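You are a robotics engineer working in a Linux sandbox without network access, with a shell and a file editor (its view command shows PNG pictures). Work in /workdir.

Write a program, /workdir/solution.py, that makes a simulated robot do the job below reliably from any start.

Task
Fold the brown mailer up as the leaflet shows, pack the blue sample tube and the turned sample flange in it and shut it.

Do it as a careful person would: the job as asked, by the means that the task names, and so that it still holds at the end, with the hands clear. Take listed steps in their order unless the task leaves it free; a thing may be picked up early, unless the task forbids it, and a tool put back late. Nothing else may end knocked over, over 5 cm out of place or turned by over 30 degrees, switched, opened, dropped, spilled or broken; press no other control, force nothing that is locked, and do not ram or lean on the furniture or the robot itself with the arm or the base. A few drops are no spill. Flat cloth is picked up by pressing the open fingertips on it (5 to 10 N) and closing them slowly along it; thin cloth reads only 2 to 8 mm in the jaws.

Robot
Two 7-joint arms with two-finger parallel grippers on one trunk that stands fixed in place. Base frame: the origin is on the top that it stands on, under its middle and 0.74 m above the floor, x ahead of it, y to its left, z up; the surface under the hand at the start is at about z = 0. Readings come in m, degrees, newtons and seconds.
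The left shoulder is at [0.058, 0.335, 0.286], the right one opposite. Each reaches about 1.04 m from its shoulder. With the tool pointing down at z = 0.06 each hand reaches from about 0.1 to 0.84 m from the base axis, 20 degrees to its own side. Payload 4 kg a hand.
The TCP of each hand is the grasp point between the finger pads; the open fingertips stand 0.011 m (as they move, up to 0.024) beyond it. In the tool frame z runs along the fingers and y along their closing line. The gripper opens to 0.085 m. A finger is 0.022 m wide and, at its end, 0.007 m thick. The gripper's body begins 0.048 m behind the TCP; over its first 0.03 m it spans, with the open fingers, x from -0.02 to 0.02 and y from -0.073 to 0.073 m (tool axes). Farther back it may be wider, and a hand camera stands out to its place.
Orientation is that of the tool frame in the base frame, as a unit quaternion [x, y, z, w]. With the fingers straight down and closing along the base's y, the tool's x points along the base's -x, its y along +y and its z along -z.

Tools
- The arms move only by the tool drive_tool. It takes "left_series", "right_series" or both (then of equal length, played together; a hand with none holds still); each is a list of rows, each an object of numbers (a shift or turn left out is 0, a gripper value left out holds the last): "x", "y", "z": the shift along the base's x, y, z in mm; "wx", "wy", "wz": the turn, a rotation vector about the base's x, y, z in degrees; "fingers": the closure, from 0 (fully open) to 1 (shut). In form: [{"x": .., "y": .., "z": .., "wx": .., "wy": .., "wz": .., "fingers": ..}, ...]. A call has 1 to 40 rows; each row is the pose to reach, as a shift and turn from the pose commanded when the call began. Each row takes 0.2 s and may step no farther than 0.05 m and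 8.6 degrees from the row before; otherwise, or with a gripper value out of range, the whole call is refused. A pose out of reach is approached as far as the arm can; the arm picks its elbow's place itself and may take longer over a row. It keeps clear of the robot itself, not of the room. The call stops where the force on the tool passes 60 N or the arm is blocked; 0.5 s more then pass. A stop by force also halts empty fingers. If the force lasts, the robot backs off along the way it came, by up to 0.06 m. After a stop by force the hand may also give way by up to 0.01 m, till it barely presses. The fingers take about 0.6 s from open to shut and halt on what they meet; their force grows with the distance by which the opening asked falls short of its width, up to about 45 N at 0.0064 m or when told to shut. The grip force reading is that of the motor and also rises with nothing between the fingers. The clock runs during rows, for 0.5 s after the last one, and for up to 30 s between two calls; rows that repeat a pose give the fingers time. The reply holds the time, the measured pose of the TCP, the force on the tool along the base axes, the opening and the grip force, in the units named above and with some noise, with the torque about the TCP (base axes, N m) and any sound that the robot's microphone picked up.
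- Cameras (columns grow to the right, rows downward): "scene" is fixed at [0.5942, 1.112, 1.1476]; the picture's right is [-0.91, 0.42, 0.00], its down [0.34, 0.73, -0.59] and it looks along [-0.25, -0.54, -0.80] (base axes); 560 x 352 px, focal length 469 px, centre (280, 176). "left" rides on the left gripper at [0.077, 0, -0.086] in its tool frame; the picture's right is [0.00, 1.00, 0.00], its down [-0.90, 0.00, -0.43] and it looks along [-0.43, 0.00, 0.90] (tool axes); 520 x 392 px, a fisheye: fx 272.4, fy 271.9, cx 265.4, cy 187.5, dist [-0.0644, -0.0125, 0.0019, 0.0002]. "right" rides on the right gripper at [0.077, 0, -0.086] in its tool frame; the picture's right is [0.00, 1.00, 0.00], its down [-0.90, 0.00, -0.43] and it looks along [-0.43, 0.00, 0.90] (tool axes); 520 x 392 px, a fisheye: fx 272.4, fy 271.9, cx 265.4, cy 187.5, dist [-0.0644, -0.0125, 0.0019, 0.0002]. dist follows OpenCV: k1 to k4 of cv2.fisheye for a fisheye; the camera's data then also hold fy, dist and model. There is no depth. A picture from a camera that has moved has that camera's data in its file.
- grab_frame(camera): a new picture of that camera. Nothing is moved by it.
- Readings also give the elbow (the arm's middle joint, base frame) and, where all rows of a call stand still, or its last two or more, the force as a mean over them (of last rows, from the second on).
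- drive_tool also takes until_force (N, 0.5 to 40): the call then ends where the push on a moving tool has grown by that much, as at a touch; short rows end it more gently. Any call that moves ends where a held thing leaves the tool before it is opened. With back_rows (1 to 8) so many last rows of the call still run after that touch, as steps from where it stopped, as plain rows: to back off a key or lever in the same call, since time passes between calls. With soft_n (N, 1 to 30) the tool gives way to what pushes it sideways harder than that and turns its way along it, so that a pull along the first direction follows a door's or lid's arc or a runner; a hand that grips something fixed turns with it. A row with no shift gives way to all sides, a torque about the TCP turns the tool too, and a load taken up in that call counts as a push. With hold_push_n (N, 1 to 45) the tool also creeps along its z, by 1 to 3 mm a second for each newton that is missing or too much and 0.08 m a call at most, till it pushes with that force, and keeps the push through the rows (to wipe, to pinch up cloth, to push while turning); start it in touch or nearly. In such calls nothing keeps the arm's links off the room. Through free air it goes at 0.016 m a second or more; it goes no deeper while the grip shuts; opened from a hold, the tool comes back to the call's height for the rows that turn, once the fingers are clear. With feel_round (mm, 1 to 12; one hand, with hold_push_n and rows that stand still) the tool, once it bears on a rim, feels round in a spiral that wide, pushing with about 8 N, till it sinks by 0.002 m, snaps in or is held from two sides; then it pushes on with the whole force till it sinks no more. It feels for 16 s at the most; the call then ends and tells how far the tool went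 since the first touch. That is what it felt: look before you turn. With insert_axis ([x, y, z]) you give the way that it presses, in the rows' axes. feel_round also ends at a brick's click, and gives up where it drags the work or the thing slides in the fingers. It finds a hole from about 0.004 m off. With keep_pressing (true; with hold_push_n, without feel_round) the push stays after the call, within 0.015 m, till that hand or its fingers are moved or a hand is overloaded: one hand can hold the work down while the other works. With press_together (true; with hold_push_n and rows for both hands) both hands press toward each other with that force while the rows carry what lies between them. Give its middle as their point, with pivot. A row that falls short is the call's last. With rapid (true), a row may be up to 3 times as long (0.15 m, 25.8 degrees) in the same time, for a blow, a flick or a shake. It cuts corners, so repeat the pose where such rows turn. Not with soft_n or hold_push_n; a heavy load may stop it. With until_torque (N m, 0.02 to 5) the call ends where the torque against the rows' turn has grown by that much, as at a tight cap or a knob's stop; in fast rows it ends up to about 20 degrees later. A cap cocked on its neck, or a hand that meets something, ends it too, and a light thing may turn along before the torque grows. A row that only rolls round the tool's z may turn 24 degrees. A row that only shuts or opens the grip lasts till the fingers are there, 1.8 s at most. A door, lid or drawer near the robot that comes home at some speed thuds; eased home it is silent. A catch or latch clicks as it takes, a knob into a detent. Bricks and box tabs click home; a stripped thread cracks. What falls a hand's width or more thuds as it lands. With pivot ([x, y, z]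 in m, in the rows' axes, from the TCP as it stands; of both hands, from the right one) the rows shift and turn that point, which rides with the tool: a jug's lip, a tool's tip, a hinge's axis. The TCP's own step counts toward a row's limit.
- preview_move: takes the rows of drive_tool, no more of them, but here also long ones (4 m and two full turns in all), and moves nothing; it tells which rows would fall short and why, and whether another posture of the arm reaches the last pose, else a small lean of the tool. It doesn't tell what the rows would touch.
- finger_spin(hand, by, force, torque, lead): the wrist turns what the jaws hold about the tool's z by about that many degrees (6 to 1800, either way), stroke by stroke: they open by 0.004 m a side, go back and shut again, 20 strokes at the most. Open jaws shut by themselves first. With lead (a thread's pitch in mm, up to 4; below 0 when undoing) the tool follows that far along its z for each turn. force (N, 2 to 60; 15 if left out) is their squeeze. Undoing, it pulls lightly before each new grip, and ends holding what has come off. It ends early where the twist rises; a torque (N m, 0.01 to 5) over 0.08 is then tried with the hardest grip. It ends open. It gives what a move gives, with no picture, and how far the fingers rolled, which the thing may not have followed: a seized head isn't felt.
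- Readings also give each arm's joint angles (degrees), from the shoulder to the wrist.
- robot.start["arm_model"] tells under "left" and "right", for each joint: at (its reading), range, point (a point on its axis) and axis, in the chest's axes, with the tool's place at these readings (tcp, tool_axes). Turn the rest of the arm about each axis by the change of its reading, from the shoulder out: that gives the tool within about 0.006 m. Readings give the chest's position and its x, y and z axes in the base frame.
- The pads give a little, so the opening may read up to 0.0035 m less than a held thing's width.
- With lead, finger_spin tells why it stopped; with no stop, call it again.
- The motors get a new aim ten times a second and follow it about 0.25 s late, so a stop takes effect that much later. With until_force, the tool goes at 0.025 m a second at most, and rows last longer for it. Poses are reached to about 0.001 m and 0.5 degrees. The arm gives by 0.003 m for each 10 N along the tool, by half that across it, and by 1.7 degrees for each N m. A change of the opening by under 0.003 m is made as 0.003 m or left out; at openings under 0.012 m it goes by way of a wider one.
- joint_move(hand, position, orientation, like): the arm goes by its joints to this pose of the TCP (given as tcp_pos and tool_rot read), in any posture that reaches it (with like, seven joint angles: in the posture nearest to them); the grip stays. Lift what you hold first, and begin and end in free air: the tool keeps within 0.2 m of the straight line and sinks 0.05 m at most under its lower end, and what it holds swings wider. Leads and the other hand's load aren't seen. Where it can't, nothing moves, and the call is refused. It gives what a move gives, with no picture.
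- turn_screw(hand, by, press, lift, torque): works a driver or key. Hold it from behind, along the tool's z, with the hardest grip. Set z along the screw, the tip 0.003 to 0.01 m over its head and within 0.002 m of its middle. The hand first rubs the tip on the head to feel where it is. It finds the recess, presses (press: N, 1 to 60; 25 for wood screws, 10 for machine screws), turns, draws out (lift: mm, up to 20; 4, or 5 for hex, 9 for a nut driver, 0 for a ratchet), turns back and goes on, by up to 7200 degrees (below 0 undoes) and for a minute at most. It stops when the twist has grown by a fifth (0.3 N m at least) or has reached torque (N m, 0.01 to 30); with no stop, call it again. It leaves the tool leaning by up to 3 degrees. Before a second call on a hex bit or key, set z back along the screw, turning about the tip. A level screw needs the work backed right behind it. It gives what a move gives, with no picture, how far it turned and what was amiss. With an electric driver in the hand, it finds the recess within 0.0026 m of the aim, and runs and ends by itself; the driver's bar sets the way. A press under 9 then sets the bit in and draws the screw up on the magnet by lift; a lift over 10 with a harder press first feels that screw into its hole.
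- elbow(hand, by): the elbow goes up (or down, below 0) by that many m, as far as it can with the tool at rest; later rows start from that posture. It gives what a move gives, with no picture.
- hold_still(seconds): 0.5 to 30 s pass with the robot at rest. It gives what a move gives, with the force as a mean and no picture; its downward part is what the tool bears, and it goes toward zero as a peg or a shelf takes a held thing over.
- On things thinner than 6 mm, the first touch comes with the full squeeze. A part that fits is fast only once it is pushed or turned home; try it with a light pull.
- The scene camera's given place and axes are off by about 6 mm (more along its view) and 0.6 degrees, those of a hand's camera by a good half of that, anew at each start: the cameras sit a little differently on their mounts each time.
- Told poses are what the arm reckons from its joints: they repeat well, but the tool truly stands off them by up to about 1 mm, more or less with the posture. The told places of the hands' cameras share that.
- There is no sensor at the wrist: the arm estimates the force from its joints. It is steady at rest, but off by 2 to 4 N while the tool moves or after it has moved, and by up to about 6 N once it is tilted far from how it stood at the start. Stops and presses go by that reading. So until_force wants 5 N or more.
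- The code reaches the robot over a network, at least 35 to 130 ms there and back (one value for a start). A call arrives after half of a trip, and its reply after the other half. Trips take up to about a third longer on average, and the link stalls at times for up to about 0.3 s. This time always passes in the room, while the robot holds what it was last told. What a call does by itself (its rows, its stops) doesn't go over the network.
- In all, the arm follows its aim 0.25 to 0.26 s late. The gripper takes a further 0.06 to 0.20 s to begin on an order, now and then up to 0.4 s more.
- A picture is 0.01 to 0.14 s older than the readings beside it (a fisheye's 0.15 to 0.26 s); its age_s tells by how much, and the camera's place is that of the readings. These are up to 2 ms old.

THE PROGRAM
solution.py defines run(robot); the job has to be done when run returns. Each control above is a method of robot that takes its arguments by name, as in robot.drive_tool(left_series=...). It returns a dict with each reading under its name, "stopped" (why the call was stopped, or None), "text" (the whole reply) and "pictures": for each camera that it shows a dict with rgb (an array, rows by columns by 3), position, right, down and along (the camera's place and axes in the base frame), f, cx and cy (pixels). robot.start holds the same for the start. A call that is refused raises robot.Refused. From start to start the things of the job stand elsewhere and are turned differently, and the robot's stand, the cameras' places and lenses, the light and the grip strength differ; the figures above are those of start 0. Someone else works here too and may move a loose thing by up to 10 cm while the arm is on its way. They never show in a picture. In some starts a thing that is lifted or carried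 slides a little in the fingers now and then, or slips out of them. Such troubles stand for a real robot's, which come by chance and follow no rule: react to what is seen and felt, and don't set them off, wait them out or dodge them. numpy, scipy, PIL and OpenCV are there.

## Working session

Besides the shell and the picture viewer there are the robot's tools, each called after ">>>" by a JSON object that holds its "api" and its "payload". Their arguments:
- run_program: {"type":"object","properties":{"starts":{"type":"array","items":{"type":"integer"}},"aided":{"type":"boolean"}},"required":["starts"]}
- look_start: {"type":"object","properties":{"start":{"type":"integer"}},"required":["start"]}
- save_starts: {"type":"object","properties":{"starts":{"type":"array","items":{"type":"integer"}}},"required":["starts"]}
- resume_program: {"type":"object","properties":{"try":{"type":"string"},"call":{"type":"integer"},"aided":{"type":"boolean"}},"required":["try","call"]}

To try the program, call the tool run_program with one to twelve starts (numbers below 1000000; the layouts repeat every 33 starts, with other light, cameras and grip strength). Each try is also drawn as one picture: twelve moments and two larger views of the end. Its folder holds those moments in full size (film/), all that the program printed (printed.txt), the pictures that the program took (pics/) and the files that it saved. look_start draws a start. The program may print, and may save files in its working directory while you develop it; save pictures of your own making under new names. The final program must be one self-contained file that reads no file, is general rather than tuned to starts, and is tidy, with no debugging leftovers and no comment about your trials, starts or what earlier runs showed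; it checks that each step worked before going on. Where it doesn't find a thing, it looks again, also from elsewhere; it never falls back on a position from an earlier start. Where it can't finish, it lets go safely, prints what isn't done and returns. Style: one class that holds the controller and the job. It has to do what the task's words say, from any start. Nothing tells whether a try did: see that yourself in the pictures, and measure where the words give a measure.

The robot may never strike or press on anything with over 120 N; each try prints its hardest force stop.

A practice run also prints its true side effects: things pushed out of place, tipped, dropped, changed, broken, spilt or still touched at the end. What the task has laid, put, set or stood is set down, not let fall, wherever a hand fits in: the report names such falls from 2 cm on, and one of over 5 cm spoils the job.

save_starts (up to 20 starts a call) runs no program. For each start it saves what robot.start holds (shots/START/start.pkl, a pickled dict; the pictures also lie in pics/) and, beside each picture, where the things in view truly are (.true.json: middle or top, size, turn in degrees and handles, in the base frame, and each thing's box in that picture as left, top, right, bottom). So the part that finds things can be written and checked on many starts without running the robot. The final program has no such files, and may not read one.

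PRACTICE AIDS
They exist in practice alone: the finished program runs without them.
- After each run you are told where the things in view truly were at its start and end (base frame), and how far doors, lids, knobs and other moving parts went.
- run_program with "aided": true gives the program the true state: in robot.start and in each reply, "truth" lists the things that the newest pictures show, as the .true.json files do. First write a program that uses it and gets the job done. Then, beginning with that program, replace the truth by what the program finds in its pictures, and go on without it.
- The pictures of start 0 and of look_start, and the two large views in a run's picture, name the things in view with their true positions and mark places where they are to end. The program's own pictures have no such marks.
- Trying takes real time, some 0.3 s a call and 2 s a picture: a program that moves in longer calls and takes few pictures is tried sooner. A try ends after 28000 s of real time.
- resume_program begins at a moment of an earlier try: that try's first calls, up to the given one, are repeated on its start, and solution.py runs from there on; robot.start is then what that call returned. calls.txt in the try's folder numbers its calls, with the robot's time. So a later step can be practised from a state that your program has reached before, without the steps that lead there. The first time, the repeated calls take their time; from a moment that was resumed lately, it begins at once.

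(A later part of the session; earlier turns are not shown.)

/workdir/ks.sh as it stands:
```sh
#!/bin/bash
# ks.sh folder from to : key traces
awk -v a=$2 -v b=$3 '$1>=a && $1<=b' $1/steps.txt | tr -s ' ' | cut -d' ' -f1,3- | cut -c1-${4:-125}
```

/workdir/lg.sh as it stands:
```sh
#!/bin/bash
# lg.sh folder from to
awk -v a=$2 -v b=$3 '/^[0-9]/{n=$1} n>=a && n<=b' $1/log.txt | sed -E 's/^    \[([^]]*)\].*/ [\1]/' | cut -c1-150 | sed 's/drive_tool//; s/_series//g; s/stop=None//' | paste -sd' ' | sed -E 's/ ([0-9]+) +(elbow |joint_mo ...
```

```bash
cd /workdir; sed -n 260,430p src/b_arm.py; bash lg.sh runs/070_start45 183 204 260; bash ks.sh runs/070_start45 175 215
```

```text
    def can_straighten(self, hand):
        """Not while the hand bears on something, nor low down with the wrist bent the wrong way."""
        return hand != self.holder and self.arrived(hand) and (self.all_joints(hand)[5] > 0 or self.aim[hand][0][2] > 0.28)

    def straighten(self, hand):
        """Bring an elbow that has swung sideways back over the line from shoulder to wrist; False if it is left.

        Small steps keep the tool in its place.
        """
        (position, rot), present, wanted = self.aim[hand], self.all_joints(hand), self.posture(hand)
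        swing = np.linalg.norm(self.forward(hand, wanted)[2] - self.reading[hand + "_elbow"])
        if not self.can_straighten(hand) or swing < 0.015 and abs(present[2]) < 0.8 and present[5] > 0:
            return False
        wanted = np.insert(wanted, 2, 0)
        steps = 1 + int(np.abs(wanted - present).max() / (0.45 if position[2] < 0.28 else 1.0)) * (present[5] > 0)
        for angles in np.linspace(present, wanted, 1 + steps)[1:]:
            try:
                self.call("joint_move", hand=hand, position=position.tolist(),
                          orientation=Rotation.from_matrix(rot).as_quat().tolist(),
                          like=np.degrees(angles * JOINT_SIGNS[hand]).tolist())
            except Failed:
                self.call("elbow", hand=hand, by=0.3)
                break
            if self.reading["stopped"]:
                self.aim = {hand: self.measured(hand) for hand in HANDS}
                raise Failed(f"the {hand} arm met something")
        return True

    def rise(self, hand):
        """Lift a hand, if nothing is above it, to where the arm can be given its usual posture."""
        position, rot = self.aim[hand]
        way = np.linspace(position, np.maximum(position, [-9, -9, 0.33]), 8)
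        room = self.free_space(hand, self.gap[hand])(self.joints(hand, way, np.array([rot] * len(way)))[0])[:, :3]
        if (room >= np.minimum(room[0] - 0.002, 0.005)).all() and self.move(hand, way[-1]):
            self.straighten(hand)

    def free_space(self, hand, gap):
        """A function that gives an arm's clearance at joint angles from the work, the room, the other arm and its limits.

        Till the table has been surveyed, the hand stays above the height of what may stand on it.
        """
        card = cKDTree(placed(self.pose, card_points(self.shape, 12))) if self.pose is not None else None
        other = self.present_balls(OTHER[hand])

        def clearance(angles):
            position, rot, elbow = self.forward(hand, angles)
            balls, radii = self.arm_balls(hand, position, rot, elbow, gap)
            if self.load is not None and self.load[0] == hand:
                balls = np.concatenate([position[:, None] + self.load[1] @ np.swapaxes(rot, -1, -2), balls], axis=1)
                radii = np.r_[self.load[2], radii]
            near = np.minimum(self.item_distance(balls), balls[..., 2])
            if card is None:
                near[:, :9] -= 0.28
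            else:
                near = np.minimum(near, card.query(balls, distance_upper_bound=0.15)[0])
            return np.column_stack([(near - radii).min(-1), self.arm_clearance(balls, radii) - 0.005,
                                    ball_gap(balls, radii, *other) - 0.015, self.joint_slack(hand, angles) + 0.02])
        return clearance

    def route(self, hand, goal, clearance):
        """A list of joint angles that leads to a goal with room to spare, or None."""
        start = self.posture(hand)
        ends = np.array([start, goal])
        allowed = np.minimum(clearance(ends) - 0.002, 0.02)
        weight = np.array([0.6, 0.6, 0.5, 0.3, 0.35, 0.1])
        if allowed[1, 2] < -0.02:
            return None

        def passable(first, second):
            count = 2 + int(np.abs((second - first) * weight).sum() / 0.012)
            angles = np.linspace(first, second, count)
            away = np.abs((angles[:, None] - ends) * weight).sum(-1)
            return (clearance(angles) >= np.minimum((allowed + 0.1 * away[..., None]).min(1), 0.02)).all()

        def lifted(angles, height):
            position, rot, _ = self.forward(hand, angles)
            return angles + wrap(self.joints(hand, position + height * UP, rot)[0] - angles)

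        paths = [np.array([start, lifted(start, a), lifted(goal, b), goal])
                 for a in (0, 0.05, 0.12, 0.2, 0.3) for b in (0, 0.05, 0.12, 0.2, 0.3)]
        for path in sorted(paths, key=lambda path: duration(np.diff(path, axis=0)).sum()):
            if all(passable(a, b) for a, b in zip(path, path[1:])):
                return path
        trees = [([start], [0]), ([goal], [0])]
        for attempt in range(900):
            aim = start + (goal - start) * self.random.uniform() + self.random.normal(size=6) * [.7, .4, .4, .5, .5, .7]
            tips = {}
            for side in (attempt % 2, 1 - attempt % 2):
                nodes, parents = trees[side]
                distance = np.abs((np.array(nodes) - aim) * weight).sum(-1)
                parent = distance.argmin()
                if not tips:
                    aim = nodes[parent] + (aim - nodes[parent]) * min(1, 0.15 / distance[parent])
                if not passable(nodes[parent], aim):
                    break
                nodes.append(aim)
                parents.append(parent)
                tips[side] = [len(nodes) - 1]
                while tips[side][-1]:
                    tips[side].append(parents[tips[side][-1]])
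            if len(tips) == 2:
                nodes = [trees[0][0][i] for i in tips[0][::-1]] + [trees[1][0][i] for i in tips[1][1:]]
                path = [0]
                while path[-1] < len(nodes) - 1:
                    path.append(next(i for i in range(len(nodes) - 1, path[-1], -1)
                                     if i == path[-1] + 1 or passable(nodes[path[-1]], nodes[i])))
                return np.array(nodes)[path]
        return None

    def travel(self, hand, position, rot, gap=None, insist=True):
        """Bring a hand through free air to a pose, moving the other one aside if it is free and in the way."""
        gap = self.gap[hand] if gap is None else gap
        goal = self.joints(hand, position, rot)[0]
        if self.all_joints(hand)[5] < 0:
            self.rise(hand)
        path = self.route(hand, goal, self.free_space(hand, max(gap, self.gap[hand])))
        if path is None and insist and self.holder is None:
            self.park(OTHER[hand], self.reach(hand, position, rot, gap)[2:], wide=True)
            path = self.route(hand, goal, self.free_space(hand, max(gap, self.gap[hand])))
        if path is None:
            raise Failed(f"no free way for the {hand} hand")
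        way, last = [], self.aim[hand]
        angles = np.vstack([np.linspace(a, b, 2 + int(np.abs(b - a).max() / 0.01))[1:]
                            for a, b in zip(path, path[1:])])
        poses = list(zip(*self.forward(hand, angles)[:2]))
        for this, following in zip(poses, poses[1:]):
            if np.linalg.norm(following[0] - last[0]) > 0.045 or np.trace(following[1] @ last[1].T) < 2.98:
                way.append((*this, gap, 0.049))
                last = this
        way.append((position, rot, gap, 0.049))
        if not self.drive({hand: way}):
            raise Failed(f"the {hand} hand met something on its way")
        self.settle(hand)

    def travel_to_best(self, hand, positions, rots, costs, gap=None):
        """Bring a hand to the cheapest of some poses to which there is a free way."""
        gap = self.gap[hand] if gap is None else gap
        clearance = self.free_space(hand, max(gap, self.gap[hand]))
        for index in np.argsort(costs)[:4]:
            if np.isfinite(costs[index]) and self.route(
                    hand, self.joints(hand, positions[index], rots[index])[0], clearance) is not None:
                self.travel(hand, positions[index], rots[index], gap, insist=False)
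                return True
        return False

    def travel_costs(self, hand, positions, rots):
        """Seconds to each of some poses; endless where a pose is out of reach or cramped."""
        angles, slack = self.joints(hand, positions, rots)
        good = np.flatnonzero(slack > 0.02)
        good = good[self.free_space(hand, OPEN)(angles[good]).min(-1) > 0.03]
        costs = np.full(len(angles), np.inf)
        costs[good] = duration(angles[good] - self.posture(hand))
        return costs

    def park(self, hand, avoid, wide=False):
        """Take a hand up and out of the way of some spheres; if wide, far over to its own side."""
        pan, radius, height, roll = (lattice((2.4, 0.06, 0.06, 2), (0.2, 0.06, 0.06, 0.5)) + [0, 0.34, 0.33, 0]).T
        positions = self.shoulder[hand] * [1, 1, 0] + radius[:, None] * spin(pan)[..., 0] + height[:, None] * UP
        rots = spin(pan - roll) @ attitude((1, 0))
        balls, radii = self.reach(hand, positions, rots, self.gap[hand])[2:]
        distance, nearest = cKDTree(avoid[0]).query(balls)
        room = (distance - radii - avoid[1][nearest]).min(-1)
        costs = (self.travel_costs(hand, positions, rots) + 60 * np.maximum(0.12 - room, 0)
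                 + (8 if wide else 1) * np.abs(pan - (1 if hand == "left" else -1)))
        if not self.travel_to_best(hand, positions, rots, costs):
            raise Failed(f"the {hand} hand cannot get out of the way")
183 t351.9 [right, 4] l tip -36,-24,5 z-1,31,-95 F2,2,27 op46.5 ff6 q-36,35,-9,138,-44,18,-28 r tip 0,267,110 z0,-50,-87 F-1,0,0 op0.0 ff18 q58,31,29,115,-68,46,-61 [0.296 0.336 0.002 -170.0 t0]
184 t353.7 [right, 6] l tip -36,-24,5 z-1,31,-95 F2,2,27 op46.5 ff6 q-36,35,-9,138,-44,18,-28 r tip 0,206,24 z0,-50,-87 F-1,0,0 op0.0 ff18 q60,44,22,112,-83,39,-52 [0.296 0.336 0.002 -170.0 t0]
185 t356.3 [right, 6] l tip -36,-24,5 z-1,31,-95 F3,2,27 op46.5 ff6 q-36,35,-9,138,-44,18,-28 r tip 0,142,21 z0,-50,-87 F0,0,-2 op0.0 ff18 q65,47,21,104,-81,37,-63 [0.296 0.336 0.002 -170.0 t0]
186 t357.9 [right, 5] l tip -36,-24,5 z-1,31,-95 F2,2,27 op46.5 ff6 q-36,35,-9,138,-44,18,-28 r tip -1,102,31 z0,-50,-87 F1,1,-2 op0.0 ff19 q69,48,22,98,-76,38,-73 [0.296 0.336 0.002 -170.0 t0]
187 t359.1 [right, 2] l tip -36,-24,5 z-1,31,-95 F2,2,27 op46.5 ff7 q-36,35,-9,138,-44,18,-28 r tip 0,88,40 z0,-50,-87 F0,0,-1 op0.0 ff19 q71,48,24,96,-74,39,-77 [0.296 0.336 0.002 -170.0 t0]
188 t360.1 [right, 2] l tip -36,-24,5 z-1,31,-95 F3,2,27 op46.5 ff6 q-36,35,-9,138,-44,18,-28 r tip -1,73,44 z0,-50,-87 F0,3,-1 op0.0 ff13 q72,49,25,93,-72,39,-81 [0.296 0.336 0.002 -170.0 t0]
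189 t361.3 [right, 3] l tip -36,-24,5 z-1,31,-95 F3,2,27 op46.5 ff6 q-36,35,-9,138,-44,18,-28 r tip -1,53,41 z0,-50,-87 F-1,3,0 op0.0 ff13 q74,50,25,90,-71,40,-84 [0.296 0.336 0.002 -170.0 t0]
190 t362.3 [right, 2] l tip -36,-24,5 z-1,32,-95 F2,1,26 op46.5 ff7 q-37,36,-9,137,-44,18,-28 r tip -1,41,35 z0,-50,-87 F2,10,6 op0.0 ff14 q74,52,25,88,-71,40,-86 [0.296 0.336 0.002 -170.0 t0]
191 t363.7 [right, 3] stop=stopped in row 3 left hand: the force on the tool passed its limit at 60 N the readings are from a l tip -35,-19,6 z-2,31,-95 F2,-1,5 op43.1 ff0 q-37,35,-9,138,-44,18,-28 r tip -2,37,33 z1,-51,-86 F-1,4,4 op0.0 ff13 q73,53,24,87,-72,
192 t366.7 [right, 8] r tip -1,96,128 z1,-51,-86 F0,-1,-1 op0.0 ff18 q73,40,28,93,-62,46,-90 [0.296 0.343 0.002 -171.0 t0]
193 t368.9 [left, 8] l tip -33,-44,119 z-2,31,-95 F2,1,0 op44.3 ff0 q-31,15,6,129,-25,46,-43 [0.294 0.354 0.002 -171.0 t0]
194 t370.2 [right, 3] r tip 18,190,190 z-10,-56,-82 F-1,-2,-2 op85.3 ff0 q74,25,31,111,-68,38,-86 [0.294 0.354 0.002 -171.0 t0]
195 t371.1 [right, 1] r tip 16,190,195 z-9,-56,-82 F-1,-1,-2 op85.3 ff0 q75,25,32,110,-66,39,-87 [0.294 0.354 0.002 -171.0 t0]
197 t372.8 [left, 4] l tip -32,-97,265 z9,56,-82 F1,2,0 op85.3 ff0 q-58,18,-9,103,-20,87,-36 [0.294 0.354 0.002 -171.0 t0]
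199 joint_move t374.3 [] [0.294 0.354 0.002 -171.0 t0]
200 t379.0 [left, 20] l tip -76,90,123 z57,-8,-82 F2,-1,1 op85.3 ff0 q-15,48,-36,91,15,84,39 [0.293 0.354 0.002 -172.0 t0]
203 t387.3 [right, 11] r tip 47,627,319 z0,0,-100 F-1,-1,-2 op85.3 ff0 q67,-8,50,107,6,78,-122 [0.293 0.354 0.002 -172.0 t0]
204 t391.9 [left, 4] l tip -110,96,173 z57,-8,-82 F1,1,0 op85.3 ff0 q-14,46,-36,80,14,94,41 [0.293 0.354 0.002 -172.0 t0]
175 k8[0,120,200] 1,120,200 op3/18 F 2,1,-5 H33 [0.296 0.006 t5] b=64 lid=7 tuck=-13
176 k9[0,65,207] 0,67,207 op3/18 F 2,2,-6 H32 0.005 t4] b=82 lid=6 tuck=-23
177 k10[0,7,197] 0,10,196 op3/18 F 2,4,-4 H30 0.004 t2] b=103 lid=4 tuck=-32 o-=1
179 k11[0,7,197] 0,8,197 op40/1 F 0,0,0 H27 0.336 0.002 t0] b=97 lid=5
180 k12[0,18,241] 0,19,241 op40/0 F 0,0,-2 H27 b=56 o+=1
181 k13[0,175,252] 1,177,252 op0/18 F 0,-1,0 H27 b=52
182 k14[0,265,195] 0,267,195 op0/18 F 1,-2,0 H27 
183 k15[0,265,110] 0,267,110 op0/18 F -1,0,0 H27 
184 k16[0,205,25] 0,206,24 op0/18 F -1,0,0 H27 
185 k17[0,140,20] 0,142,21 op0/18 F 0,0,-2 H27 b=57
186 k18[0,100,31] -1,102,31 op0/19 F 1,1,-2 H27 b=71
187 k19[0,86,40] 0,88,40 op0/19 F 0,0,-1 H27 b=76
188 k20[0,70,44] -1,73,44 op0/13 F 0,3,-1 H27 b=87
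189 k21[0,50,40] -1,53,41 op0/13 F -1,3,0 H27 b=111
190 k22[0,36,31] -1,41,35 op0/14 F 2,10,6 H26 b=126 lid=-16 o-=0 o+=0
191 !! stopped in row 3 (left hand): the force on the tool passed its limit at 60 N (the readings are from after the stop); t
191 k23[0,24,14] -2,37,33 op0/13 F -1,4,4 H5 0.343 -171.0 b=132 lid=-29
191 TROUBLE the right hand was stopped in a fold stopped in row 3 (left hand): the force on the tool passed its limit at 60 N
202 at 0,-20,-2 b=69 lid=-12 tuck=1 | err -1,1,0 tuck=87/1 sh0.88 v44-47
202 lead [ 0.316 0.357 -4.712]
203 TROUBLE no free way for the left hand None
210 at 1,-1,0 b=63 | err -1,-1,0 tuck=88/1 sh0.80 v48-50
210 lead [ 0.316 0.357 -4.712]
```

```bash
cd /workdir; for s in 35 36 37 42 44 46 50; do echo == $s; grep "BACK WALL" runs/070_start$s/steps.txt | cut -c1-130; n=$(grep "BACK WALL" runs/070_start$s/steps.txt | head -1 | cut -d' ' -f1); bash ks.sh runs/070_start$s $n $((n+62)) 120| grep -E "k(1[89]|2[0-4])\[| at " | tail -8; done
```

```text
== 35
181 t349 BACK WALL right [ 0.41  -0.365  2.614] slack 0.020 k 0,285,68 hold 35,-25,3 0,-95,-31 0,31,-95
211 k18[0,100,31] 3,100,32 op0/24 F -1,2,0 H23 [0.412 b=72
212 k19[0,86,40] 3,86,40 op0/24 F -1,3,-2 H23 b=77
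213 k20[0,70,44] 2,71,44 op0/20 F -1,5,-1 H23 b=89
214 k21[0,50,40] 2,51,40 op0/20 F 1,7,1 H23 b=113
215 k22[0,36,31] 2,40,34 op0/19 F 0,10,8 H23 b=128 lid=-17 o-=0 o+=0
216 k23[0,24,14] 2,30,24 op0/20 F 3,17,24 H23 b=145 lid=-45 be-=-19 be+=-19
218 k24[0,54,42] 2,55,42 op0/20 F 0,2,-1 H23 b=109 lid=-26
230 at 0,-1,0 b=82 lid=-26 tuck=-2 be-=-19 be+=-19 | err 0,0,0 sh0.94 v48-51
== 36
183 t345 BACK WALL left [ 0.29   0.226 -0.176] slack 0.021 k 0,285,68 hold 35,-25,3 0,-95,-31 0,31,-95
214 k18[0,100,31] 0,99,31 op0/22 F -1,1,-2 H24 b=72
215 k19[0,86,40] -1,85,40 op0/22 F -2,1,-1 H24 b=77 lid=2
216 k20[0,70,44] 0,69,44 op0/16 F -2,2,-4 H24 b=91
217 k21[0,50,40] 0,50,40 op0/18 F -2,2,-2 H24 b=115
218 k22[0,36,31] 0,38,34 op0/17 F -3,8,7 H24 b=129 lid=-19 o-=0 o+=0
219 k23[0,24,14] 0,28,23 op0/17 F -3,13,25 H24 b=147 lid=-47 be-=-25 be+=-25
221 k24[0,54,42] -1,53,42 op0/17 F 0,1,-3 H24 b=110 lid=-27 be-=-22 be+=-22
234 at 1,0,0 b=83 lid=-26 tuck=0 be-=-22 be+=-22 | err 1,0,0 sh0.95 v45-48
== 37
181 t347 BACK WALL right [ 0.389 -0.089  3.14 ] slack 0.021 k 0,285,68 hold 0,-25,3 0,-95,-31 0,31,-95
216 k18[0,100,31] 2,99,31 op0/29 F -1,4,-1 H27 b=72
217 k19[0,86,40] 2,85,41 op0/29 F 0,3,-2 H28 b=77
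218 k20[0,70,44] 1,70,44 op0/26 F -1,5,-2 H27 b=90
219 k21[0,50,40] 1,50,40 op0/26 F -2,7,0 H27 b=114
220 k22[0,36,31] 1,39,34 op0/26 F 1,13,8 H27 b=128 lid=-18 o-=0 o+=0
221 k23[0,24,14] 1,30,24 op0/26 F 2,17,26 H27 -0.089 b=145 lid=-46 be-=-20 be+=-20
223 k24[0,54,42] 1,54,42 op0/26 F 0,1,0 H28 b=108 lid=-27 be-=-18 be+=-18
235 at -1,0,0 b=82 lid=-26 tuck=-2 be-=-18 be+=-18 | err 0,-1,0 sh0.84 v46-49
== 42
228 t404 BACK WALL left [ 0.39   0.327 -5.761] slack 0.020 k 0,281,70 hold 0,-25,3 0,-95,-31 0,31,-95
258 k18[0,100,31] 0,101,31 op0/26 F 0,2,-1 H21 b=71
259 k19[0,86,40] 1,87,40 op0/25 F -1,2,-1 H20 b=77
260 k20[0,70,44] 1,71,44 op0/22 F 0,4,-1 H21 b=88
261 k21[0,50,40] 0,52,40 op0/22 F 1,4,0 H21 [0.391 b=111
262 k22[0,36,31] 0,41,34 op0/22 F -1,11,9 H21 b=127 lid=-16 o-=0 o+=0
263 k23[0,24,14] 0,29,23 op0/21 F 0,13,28 H20 b=145 lid=-45 be-=-19 be+=-19
265 k24[0,54,42] -1,55,42 op0/22 F 0,3,-1 H21 b=107 lid=-26 be-=-18 be+=-18
277 at -1,-2,0 b=82 lid=-26 tuck=2 be-=-18 be+=-18 | err 0,-1,0 sh0.95 v60-63
== 44
297 t530 BACK WALL left [ 0.331 -0.349  0.001] slack 0.020 k 0,282,69 hold 0,-25,3 0,-95,-31 0,31,-95
362 t636 BACK WALL left [ 0.3   -0.351 -0.175] slack 0.022 k 0,201,216 hold 35,-25,3 0,-95,-31 0,31,-95
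419 t724 BACK WALL left [ 0.329 -0.32  -0.   ] slack 0.022 k 0,193,222 hold 0,-25,3 0,-95,-31 0,31,-95
330 k18[0,100,31] 0,102,31 op0/27 F 1,1,0 H25 b=71
331 k19[0,86,40] 0,88,40 op0/26 F 0,1,0 H25 b=76
332 k20[0,70,44] 0,73,43 op0/24 F 1,2,0 H25 b=86
333 k21[0,50,40] 1,52,41 op0/23 F 1,2,2 H25 b=112
334 k22[0,36,31] 0,41,35 op0/23 F 0,11,7 H24 b=127 lid=-16 o-=0 o+=0
335 !! stopped in row 3 (right hand): the force on the tool passed its limit at 60 N (the readings are from after the st
335 k23[0,24,14] 1,38,33 op0/23 F 1,2,6 H4 [0.332 -0.360 b=131 lid=-28
347 at 1,-22,0 b=62 lid=-13 tuck=1 | err 0,1,0 sh0.85 v79-82
== 46
335 t604 BACK WALL left [ 0.353 -0.307 -0.001] slack 0.020 k 0,282,69 hold 0,-25,3 0,-95,-31 0,31,-95
367 k18[0,100,31] 0,101,31 op0/24 F 3,1,-3 H29 b=71
368 k19[0,86,40] -1,87,40 op0/24 F 3,1,-3 H29 b=77
369 k20[0,70,44] 0,72,44 op0/20 F 4,3,0 H29 b=87
370 k21[0,50,40] 0,51,41 op0/20 F 2,3,-1 H29 b=112
371 k22[0,36,31] 0,41,35 op0/20 F 0,11,6 H28 -0.309 b=127 lid=-17 o-=0 o+=0
372 k23[0,24,14] 0,30,25 op0/20 F -1,19,16 H28 b=144 lid=-44 be-=-16 be+=-16
374 k24[0,54,42] 0,56,42 op0/20 F 1,0,-1 H29 -0.310 b=107 lid=-26 be-=-14 be+=-14
388 at 1,-3,0 b=81 lid=-25 tuck=1 be-=-14 be+=-14 | err 1,1,0 sh0.95 v93-96
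== 50
226 t413 BACK WALL right [ 0.346 -0.368  2.616] slack 0.020 k 0,285,68 hold 35,-25,3 0,-95,-31 0,31,-95
257 k18[0,100,31] 1,99,31 op0/32 F 1,1,-1 H24 b=72
258 k19[0,86,40] 0,86,39 op0/32 F 1,1,-2 H24 b=77 lid=2
259 k20[0,70,44] 0,70,43 op0/30 F 1,4,-2 H24 b=89
260 k21[0,50,40] 0,50,40 op0/30 F 1,4,0 H24 b=114
261 k22[0,36,31] 0,39,34 op0/30 F 1,10,7 H24 b=129 lid=-18 o+=0
262 k23[0,24,14] 0,29,23 op0/30 F 2,15,26 H24 b=146 lid=-46 be-=-22 be+=-22
264 k24[0,54,42] 1,53,42 op0/31 F 1,1,0 H24 b=110 lid=-27 be-=-20 be+=-20
276 at 0,0,0 b=83 lid=-26 tuck=-2 be-=-20 be+=-20 | err 0,0,0 sh0.96 v60-63
```

```bash
cd /workdir; for f in runs/06[5-9]_start* runs/070_start*; do grep -n "passed its limit" $f/log.txt 2>/dev/null | head -3 | while read l; do n=$(echo $l | cut -d: -f2 | cut -d' ' -f1); echo "== $f $n"; bash lg.sh $f $((n-1)) $((n-1)) 250 | tail -1; done; done; echo; for s in 35:215 36:218 37:220 42:262 46:371 50:261; do bash lg.sh runs/070_start${s%:*} $((${s#*:}+1)) $((${s#*:}+1)) 230 | tail -1; done; bash ks.sh runs/070_start50 455 480
```

```text
== runs/065_start1 214
213 t382.4 [left, 2] l tip -35,-26,14 z0,31,-95 F0,3,2 op44.3 ff0 q-5,33,4,139,-69,22,-24 [0.319 0.235 0.002 -170.0 t0]
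== runs/065_start28 386
385 t669.5 [right, 4] l tip 44,-6,6 z-25,0,-97 F1,1,32 op47.2 ff8 q-18,36,16,129,-44,32,-16 r tip -132,-2,93 z1,0,-100 F4,1,-6 op2.7 ff35 q62,53,-4,59,3,68,-66 [0.338 0.365 0.004 89.0 t2]
== runs/069_start18 175
174 t322.6 [right, 2] l tip 0,-27,5 z0,31,-95 F-1,-1,16 op45.4 ff4 q-37,35,-6,136,-34,22,-26 r tip 1,39,34 z0,-50,-86 F3,9,6 op0.0 ff12 q79,53,29,87,-74,36,-96 [0.309 0.355 0.002 -179.0 t0]
== runs/069_start23 524

== runs/070_start44 335
334 t598.0 [left, 2] l tip 0,41,35 z0,-50,-87 F0,11,7 op0.0 ff23 q77,54,29,86,-72,37,-96 r tip -1,-24,5 z0,31,-95 F-1,0,24 op46.0 ff7 q-33,36,-5,133,-34,24,-28 [0.331 -0.351 0.002 0.0 t0]
== runs/070_start44 392
391 t688.0 [left, 2] l tip 1,37,33 z0,-50,-87 F0,7,5 op0.0 ff23 q68,52,15,84,-60,35,-94 r tip 36,-25,5 z0,30,-95 F0,1,30 op44.1 ff7 q-36,35,-6,135,-41,20,-30 [0.299 -0.350 0.002 -10.0 t0]
== runs/070_start45 191
190 t362.3 [right, 2] l tip -36,-24,5 z-1,32,-95 F2,1,26 op46.5 ff7 q-37,36,-9,137,-44,18,-28 r tip -1,41,35 z0,-50,-87 F2,10,6 op0.0 ff14 q74,52,25,88,-71,40,-86 [0.296 0.336 0.002 -170.0 t0]
== runs/070_start50 475
474 t845.1 [right, 4] l tip 45,-5,6 z-26,1,-97 F0,0,26 op46.8 ff6 q-24,36,-3,129,-30,24,-41 r tip -131,-1,94 z1,1,-100 F2,0,-8 op2.9 ff35 q75,51,34,68,-28,68,-42 [0.361 0.319 0.004 90.0 t2]

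216 t409.9 [right, 3] l tip 36,-24,6 z-1,33,-95 F5,-1,23 op46.5 ff6 q57,68,4,45,-23,60,-105 r tip 2,30,24 z-1,-51,-86 F3,17,24 op0.0 ff20 q-44,38,-6,130,-59,31,-24 [0.412 -0.365 0.002 150.0 t0]
219 t411.7 [left, 3] l tip 0,28,23 z0,-50,-86 F-3,13,25 op0.0 ff17 q-29,38,-13,138,-46,27,-17 r tip 34,-24,6 z1,33,-94 F1,0,24 op46.8 ff5 q59,46,-2,99,-17,17,-144 [0.291 0.227 0.002 -10.0 t0]
221 t412.8 [right, 3] l tip 1,-23,5 z-1,33,-95 F-1,2,27 op45.7 ff8 q37,43,-6,109,-33,18,-101 r tip 1,30,24 z-1,-51,-86 F2,17,26 op0.0 ff26 q1,39,-8,129,-73,26,-27 [0.390 -0.089 0.002 -180.0 t0]
263 t460.7 [left, 3] l tip 0,29,23 z1,-51,-86 F0,13,28 op0.0 ff21 q-48,38,-15,137,-69,23,-16 r tip 1,-23,6 z1,33,-94 F-1,-3,20 op45.6 ff7 q53,66,-1,50,-20,57,-104 [0.391 0.326 0.002 30.0 t0]
372 t670.8 [left, 3] l tip 0,30,25 z0,-51,-86 F0,19,16 op0.0 ff20 q71,53,26,90,-75,36,-87 r tip 0,-24,5 z0,31,-95 F1,-1,28 op46.7 ff8 q-24,36,-5,132,-39,23,-33 [0.354 -0.309 0.002 0.0 t0]
262 t471.4 [right, 3] l tip 36,-25,6 z-2,33,-94 F2,-2,24 op46.3 ff7 q60,63,-2,58,-19,50,-109 r tip 0,29,23 z-1,-51,-86 F2,15,26 op0.0 ff30 q-60,38,-15,138,-55,24,-19 [0.346 -0.369 0.002 150.0 t0]
455 k2[-238,-2,-1] -240,0,0 op0/32 F -5,1,2 H23 
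457 k3[-237,-2,11] -238,0,9 op0/33 F -8,1,-1 H23 o-=1 t-=4 i-=4
458 k4[-232,-2,29] -232,0,27 op0/32 F -8,0,0 H23 o-=0 t-=13 i-=13
459 k5[-221,-2,44] -220,-1,44 op0/32 F -7,2,2 H23 o-=-0 t-=15 i-=30
460 k6[-211,-2,50] -209,0,52 op0/32 F -7,2,6 H23 t-=12 i-=47
461 k7[-233,-2,72] -228,-1,72 op0/32 F -1,2,-1 H24 o-=0 t-=0 i-=18
466 k8[-225,-2,72] -221,0,72 op58/0 F -1,1,-2 H23 [0.362
467 k9[-225,-2,27] -221,0,27 op58/0 F 1,1,-1 H23 
468 k10[-193,-2,27] -190,0,27 op58/0 F 1,2,-2 H23 o-=1 t-=3 i-=22
470 k11[-183,-2,54] -176,0,53 op3/34 F 5,1,-6 H23 [0.361 0.319 o-=26 t-=6 i-=28
471 k12[-158,-2,82] -152,-1,81 op3/34 F 2,1,-8 H25 0.003 t1] o-=49 t-=5 i-=24 o+=1
472 k13[-111,-2,102] -106,0,101 op3/34 F -2,0,-8 H26 [0.362 0.005 t2] fe-=88 be-=87 o-=83 t-=0 i-=12 o+=2
474 k14[-137,-2,94] -131,-1,94 op3/35 F 2,0,-8 H26 [0.361 0.004 fe-=86 be-=85 o-=65 t-=2 i-=21
475 !! stopped in row 2 (left hand): the force on the tool passed its limit at 60 N (the readings are from after the stop); t
475 k15[-153,-2,87] -134,-1,91 op20/0 F -1,0,-2 H0 0.002 t0] o-=60 t-=3 o+=0
475 TROUBLE the right hand was stopped in a fold stopped in row 2 (left hand): the force on the tool passed its limit at 60 N
```

```bash
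cd /workdir; cat src/i_fit.py; cat ev.py | head -60; cat rec.py | head -50
```

```text
    # ---- Measuring the mailer

    @staticmethod
    def rims(pose, shape):
        """World points round all panels, on the card's two faces."""
        frames = panel_frames(shape)
        return placed(pose, np.concatenate(
            [RIMS[name] @ frames[name][0].T + frames[name][1] for name in PANELS], axis=1) / 1000)

    @staticmethod
    def cover(view, pixels, scale=1):
        """The part of a picture that panels cover whose rims lie at some pixels."""
        mask = np.zeros(np.multiply(view["seen"].shape, scale), np.uint8)
        corners = np.round(((pixels + 0.5) * scale - 0.5) * 16).astype(np.int32)
        for rim in np.split(corners, RIM_ENDS[:-1], axis=1):
            for face in (*rim, rim.sum(0) // 2):
                cv2.fillPoly(mask, [face], 1, shift=4)
        return mask

    def contour(self, view, rims, reach):
        """Match the outline of the model with the edge of the card in a view, within some pixels.

        Returns the (face, index) of the rim points, their normals, where along those the edge is, and
        how many points were tried.
        """
        pixels = project(view, rims)
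        middle = pixels.mean(0)
        normals = unit((middle[RIM_NEXT] - middle[RIM_LAST]) @ [[0, 1], [-1, 0]] + 1e-9)
        mask = self.cover(view, pixels, 3)
        found = []
        for normal in (normals, -normals):
            face = ((pixels[1] - pixels[0]) * normal).sum(-1) > 0
            outer = pixels[face.astype(int), np.arange(len(face))]
            line = outer[:, None] + np.array([-1.0, 0.8, 2.0, 3.5])[:, None] * normal[:, None]
            good = (((sampled(mask, line * 3 + 1) > 0) == [True, False, False, False]).all(-1)
                    & (sampled(view["seen"], line) > 0.9).all(-1) & RIM_SMOOTH)
            found.append((face[good].astype(int), np.flatnonzero(good), normal[good], outer[good]))
        face, index, normal, outer = map(np.concatenate, zip(*found))
        steps = np.arange(-reach - 3, reach + 3.1, 0.5)
        line = outer[:, None] + steps[:, None] * normal[:, None]
        card = sampled(view["card"], line)
        change = np.linalg.norm([np.gradient(sampled(layer, line), axis=1) for layer in view["colour"]], axis=0)
        fits = np.minimum(card[:, :-12], -card[:, 12:]) > 0.2
        peak = (fits * change[:, 6:-6] * np.exp(-(steps[6:-6] / reach) ** 2)).argmax(-1) + 6
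        rows, window = np.arange(len(peak))[:, None], peak[:, None] + np.arange(-3, 4)
        offset = (change[rows, window] ** 2 * steps[window]).sum(-1) / ((change[rows, window] ** 2).sum(-1) + 1e-9)
        good = fits.any(-1)
        return (face[good], index[good]), normal[good], ((outer * normal).sum(-1) + offset)[good], len(good)

    def likeness(self, views, pose, shape):
        """How many pixels of card the model covers in some views, less those of other things."""
        rims = self.rims(pose, shape)
        return sum(float((view["mailer"] * self.cover(view, project(view, rims))).sum()) for view in views)

    def align(self, views, pose, shape, creases=()):
        """Shift the model and bend some creases, in ever smaller steps, as long as it covers the card better."""
        best = self.likeness(views, pose, shape)
        for size in (12, 6, 3):
            for _ in range(8):
                before = best
                for step in (size, -size):
                    for shift, bent in [(axis, None) for axis in np.diag([0.001, 0.001, 0.005])] + [(np.zeros(3), name) for name in creases]:
                        trial = composed(pose, step * shift), {**shape, **({bent: shape[bent] + 2 * step} if bent else {})}
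                        score = self.likeness(views, *trial)
                        if score > best + 12 * size:
                            best, (pose, shape) = score, trial
                if best == before:
                    break
        return pose, shape, best

    def fit(self, views, pose, shape, spreads):
        """Fit the mailer's pose and crease angles, each within its spread, to its outline in some views.

        The mounts of the cameras are fitted along, and each view may be off by a pixel or so of its own.
        """
        start = np.concatenate([pose * 1000, [shape[name] for name in spreads], *self.mounts.values(), np.zeros(2 * len(views))])
        cuts = np.cumsum([3, len(spreads), len(self.mount_spread)])
        prior = linalg.block_diag(np.diag(np.r_[50, 50, 200, list(spreads.values())] ** -2.0),
                                  np.linalg.inv(self.mount_spread), np.eye(2 * len(views)) / 0.6 ** 2)

        def unpack(values):
            place, angles, mounts, shifts = np.split(values, cuts)
            return (place / 1000, {**shape, **dict(zip(spreads, angles))},
                    dict(zip(self.mounts, mounts.reshape(3, -1))), shifts.reshape(-1, 2))

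        def misses(values):
            *state, mounts, shifts = unpack(values)
            rims = self.rims(*state)
            return np.concatenate([
                ((project(self.remounted(view, mounts), rims[index]) + shift) * normal).sum(-1) + mounts[view["camera"]][6] - edge
                for view, shift, (index, normal, edge, _) in zip(views, shifts, matches)])

        values = start.copy()
        for reach in (14, 10, 7, 5, 4, 3, 3):
            *state, mounts, _ = unpack(values)
            matches = [self.contour(self.remounted(view, mounts), self.rims(*state), reach) for view in views]
            miss = misses(values)
            slopes = np.column_stack([(misses(values + 0.1 * step) - miss) / 0.1 for step in np.eye(len(values))])
            step = np.zeros(len(values))
            for _ in range(4):
                weight = 0.5 / (1 + ((miss + slopes @ step) / (0.25 * reach)) ** 2)
                spread = np.linalg.inv(slopes.T * weight @ slopes + prior)
                step = spread @ (prior @ (start - values) - slopes.T @ (weight * miss))
            values += step
        pose, shape, mounts, _ = unpack(values)
        share = (np.abs(misses(values)) < 1.5).sum() / (1 + sum(match[3] for match in matches))
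        if share > 0.85:
            self.mounts, self.mount_spread = mounts, spread[cuts[1]:cuts[2], cuts[1]:cuts[2]]
        doubt = np.sqrt(np.diag(spread))
        return Fit(pose, shape, share, np.linalg.norm(doubt[:3] * [1, 1, 0.15]), dict(zip(spreads, doubt[3:])))
from rec import *
import os
def load(folder):
    r=Rec(folder); j=r.j; f=folder+'/cal.pkl'
    V=r.views('survey'); close=V[-7:]; P=tpose(close[-1]['rec']['truth'],'brown mailer')
    F=j.fit(close,j.find_mailer(close,P)[0],j.shape,{}); r.cal=(F.pose-P)*[1000,1000,57.3],F.share
    ev=[]
    for k,x in enumerate(r.recs):
        t=x['tag'] or ''
        if t.startswith('locate'):
            if not ev or ev[-1][0]!=t: ev.append((t,[]))
            ev[-1][1].append(k)
    r.events=ev; return r
def overlay(j,v,pose,shape,col=(0,255,0),im=None):
    im=bgr(v) if im is None else im
    px=project(v,j.rims(pose,shape)).mean(0)
    for p in np.split(px,RIM_ENDS[:-1]): cv2.polylines(im,[np.round(p*16).astype(np.int32)],True,col,1,cv2.LINE_AA,4)
    return im
def cardmap(v): return cv2.cvtColor(((v['card']+1)*127).astype(np.uint8),cv2.COLOR_GRAY2BGR)
if __name__=='__main__':
    for f in sys.argv[1:]: load(f)
from off import *
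import glob,json
TAB=json.load(open('tables.json'))
class Rec:
    def __init__(s,folder):
        s.folder=folder; s.i=int(folder.split('start')[1].strip('/'))%33
        r=R(); r.start=pickle.load(open(f'shots/{s.i}/start.pkl','rb')); s.j=MailerJob(r)
        s.recs=[pickle.load(open(f,'rb')) for f in sorted(glob.glob(folder+'/view*.pkl'))]
        s.j.table=np.array(TAB[str(s.i)])
    def view(s,k):
        r=s.recs[k]; j=s.j; j.reading=r['reading']; j.gap=r['gap']
        v=j.view(r['camera'],{**r['picture'],'rgb':cv2.imdecode(r['picture']['rgb'],1)}); v['rec']=r; return v
    def views(s,tag=None): return [s.view(k) for k,r in enumerate(s.recs) if tag is None or r['tag']==tag]
def tpose(th,n): t=th[n]; return np.array([*t['centre'][:2],np.radians(t['yaw'])])
SHORT={'front wall':'front','back wall':'back','lid':'lid','tuck flap':'tuck','left front ear':'front ear-','right front ear':'front ear+','left back ear':'back ear-','right back ear':'back ear+','left outer wall':'outer-','left wall top':'top-','left inner wall':'inner-','right outer wall':'outer+','right wall top':'top+','right inner wall':'inner+','left lid wing':'wing-','right lid wing':'wing+'}
def tshape(th): return {v:th['brown mailer '+k]['now'] for k,v in SHORT.items() if 'brown mailer '+k in th}
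def bgr(v): return np.ascontiguousarray(v['rgb'][...,::-1])
```

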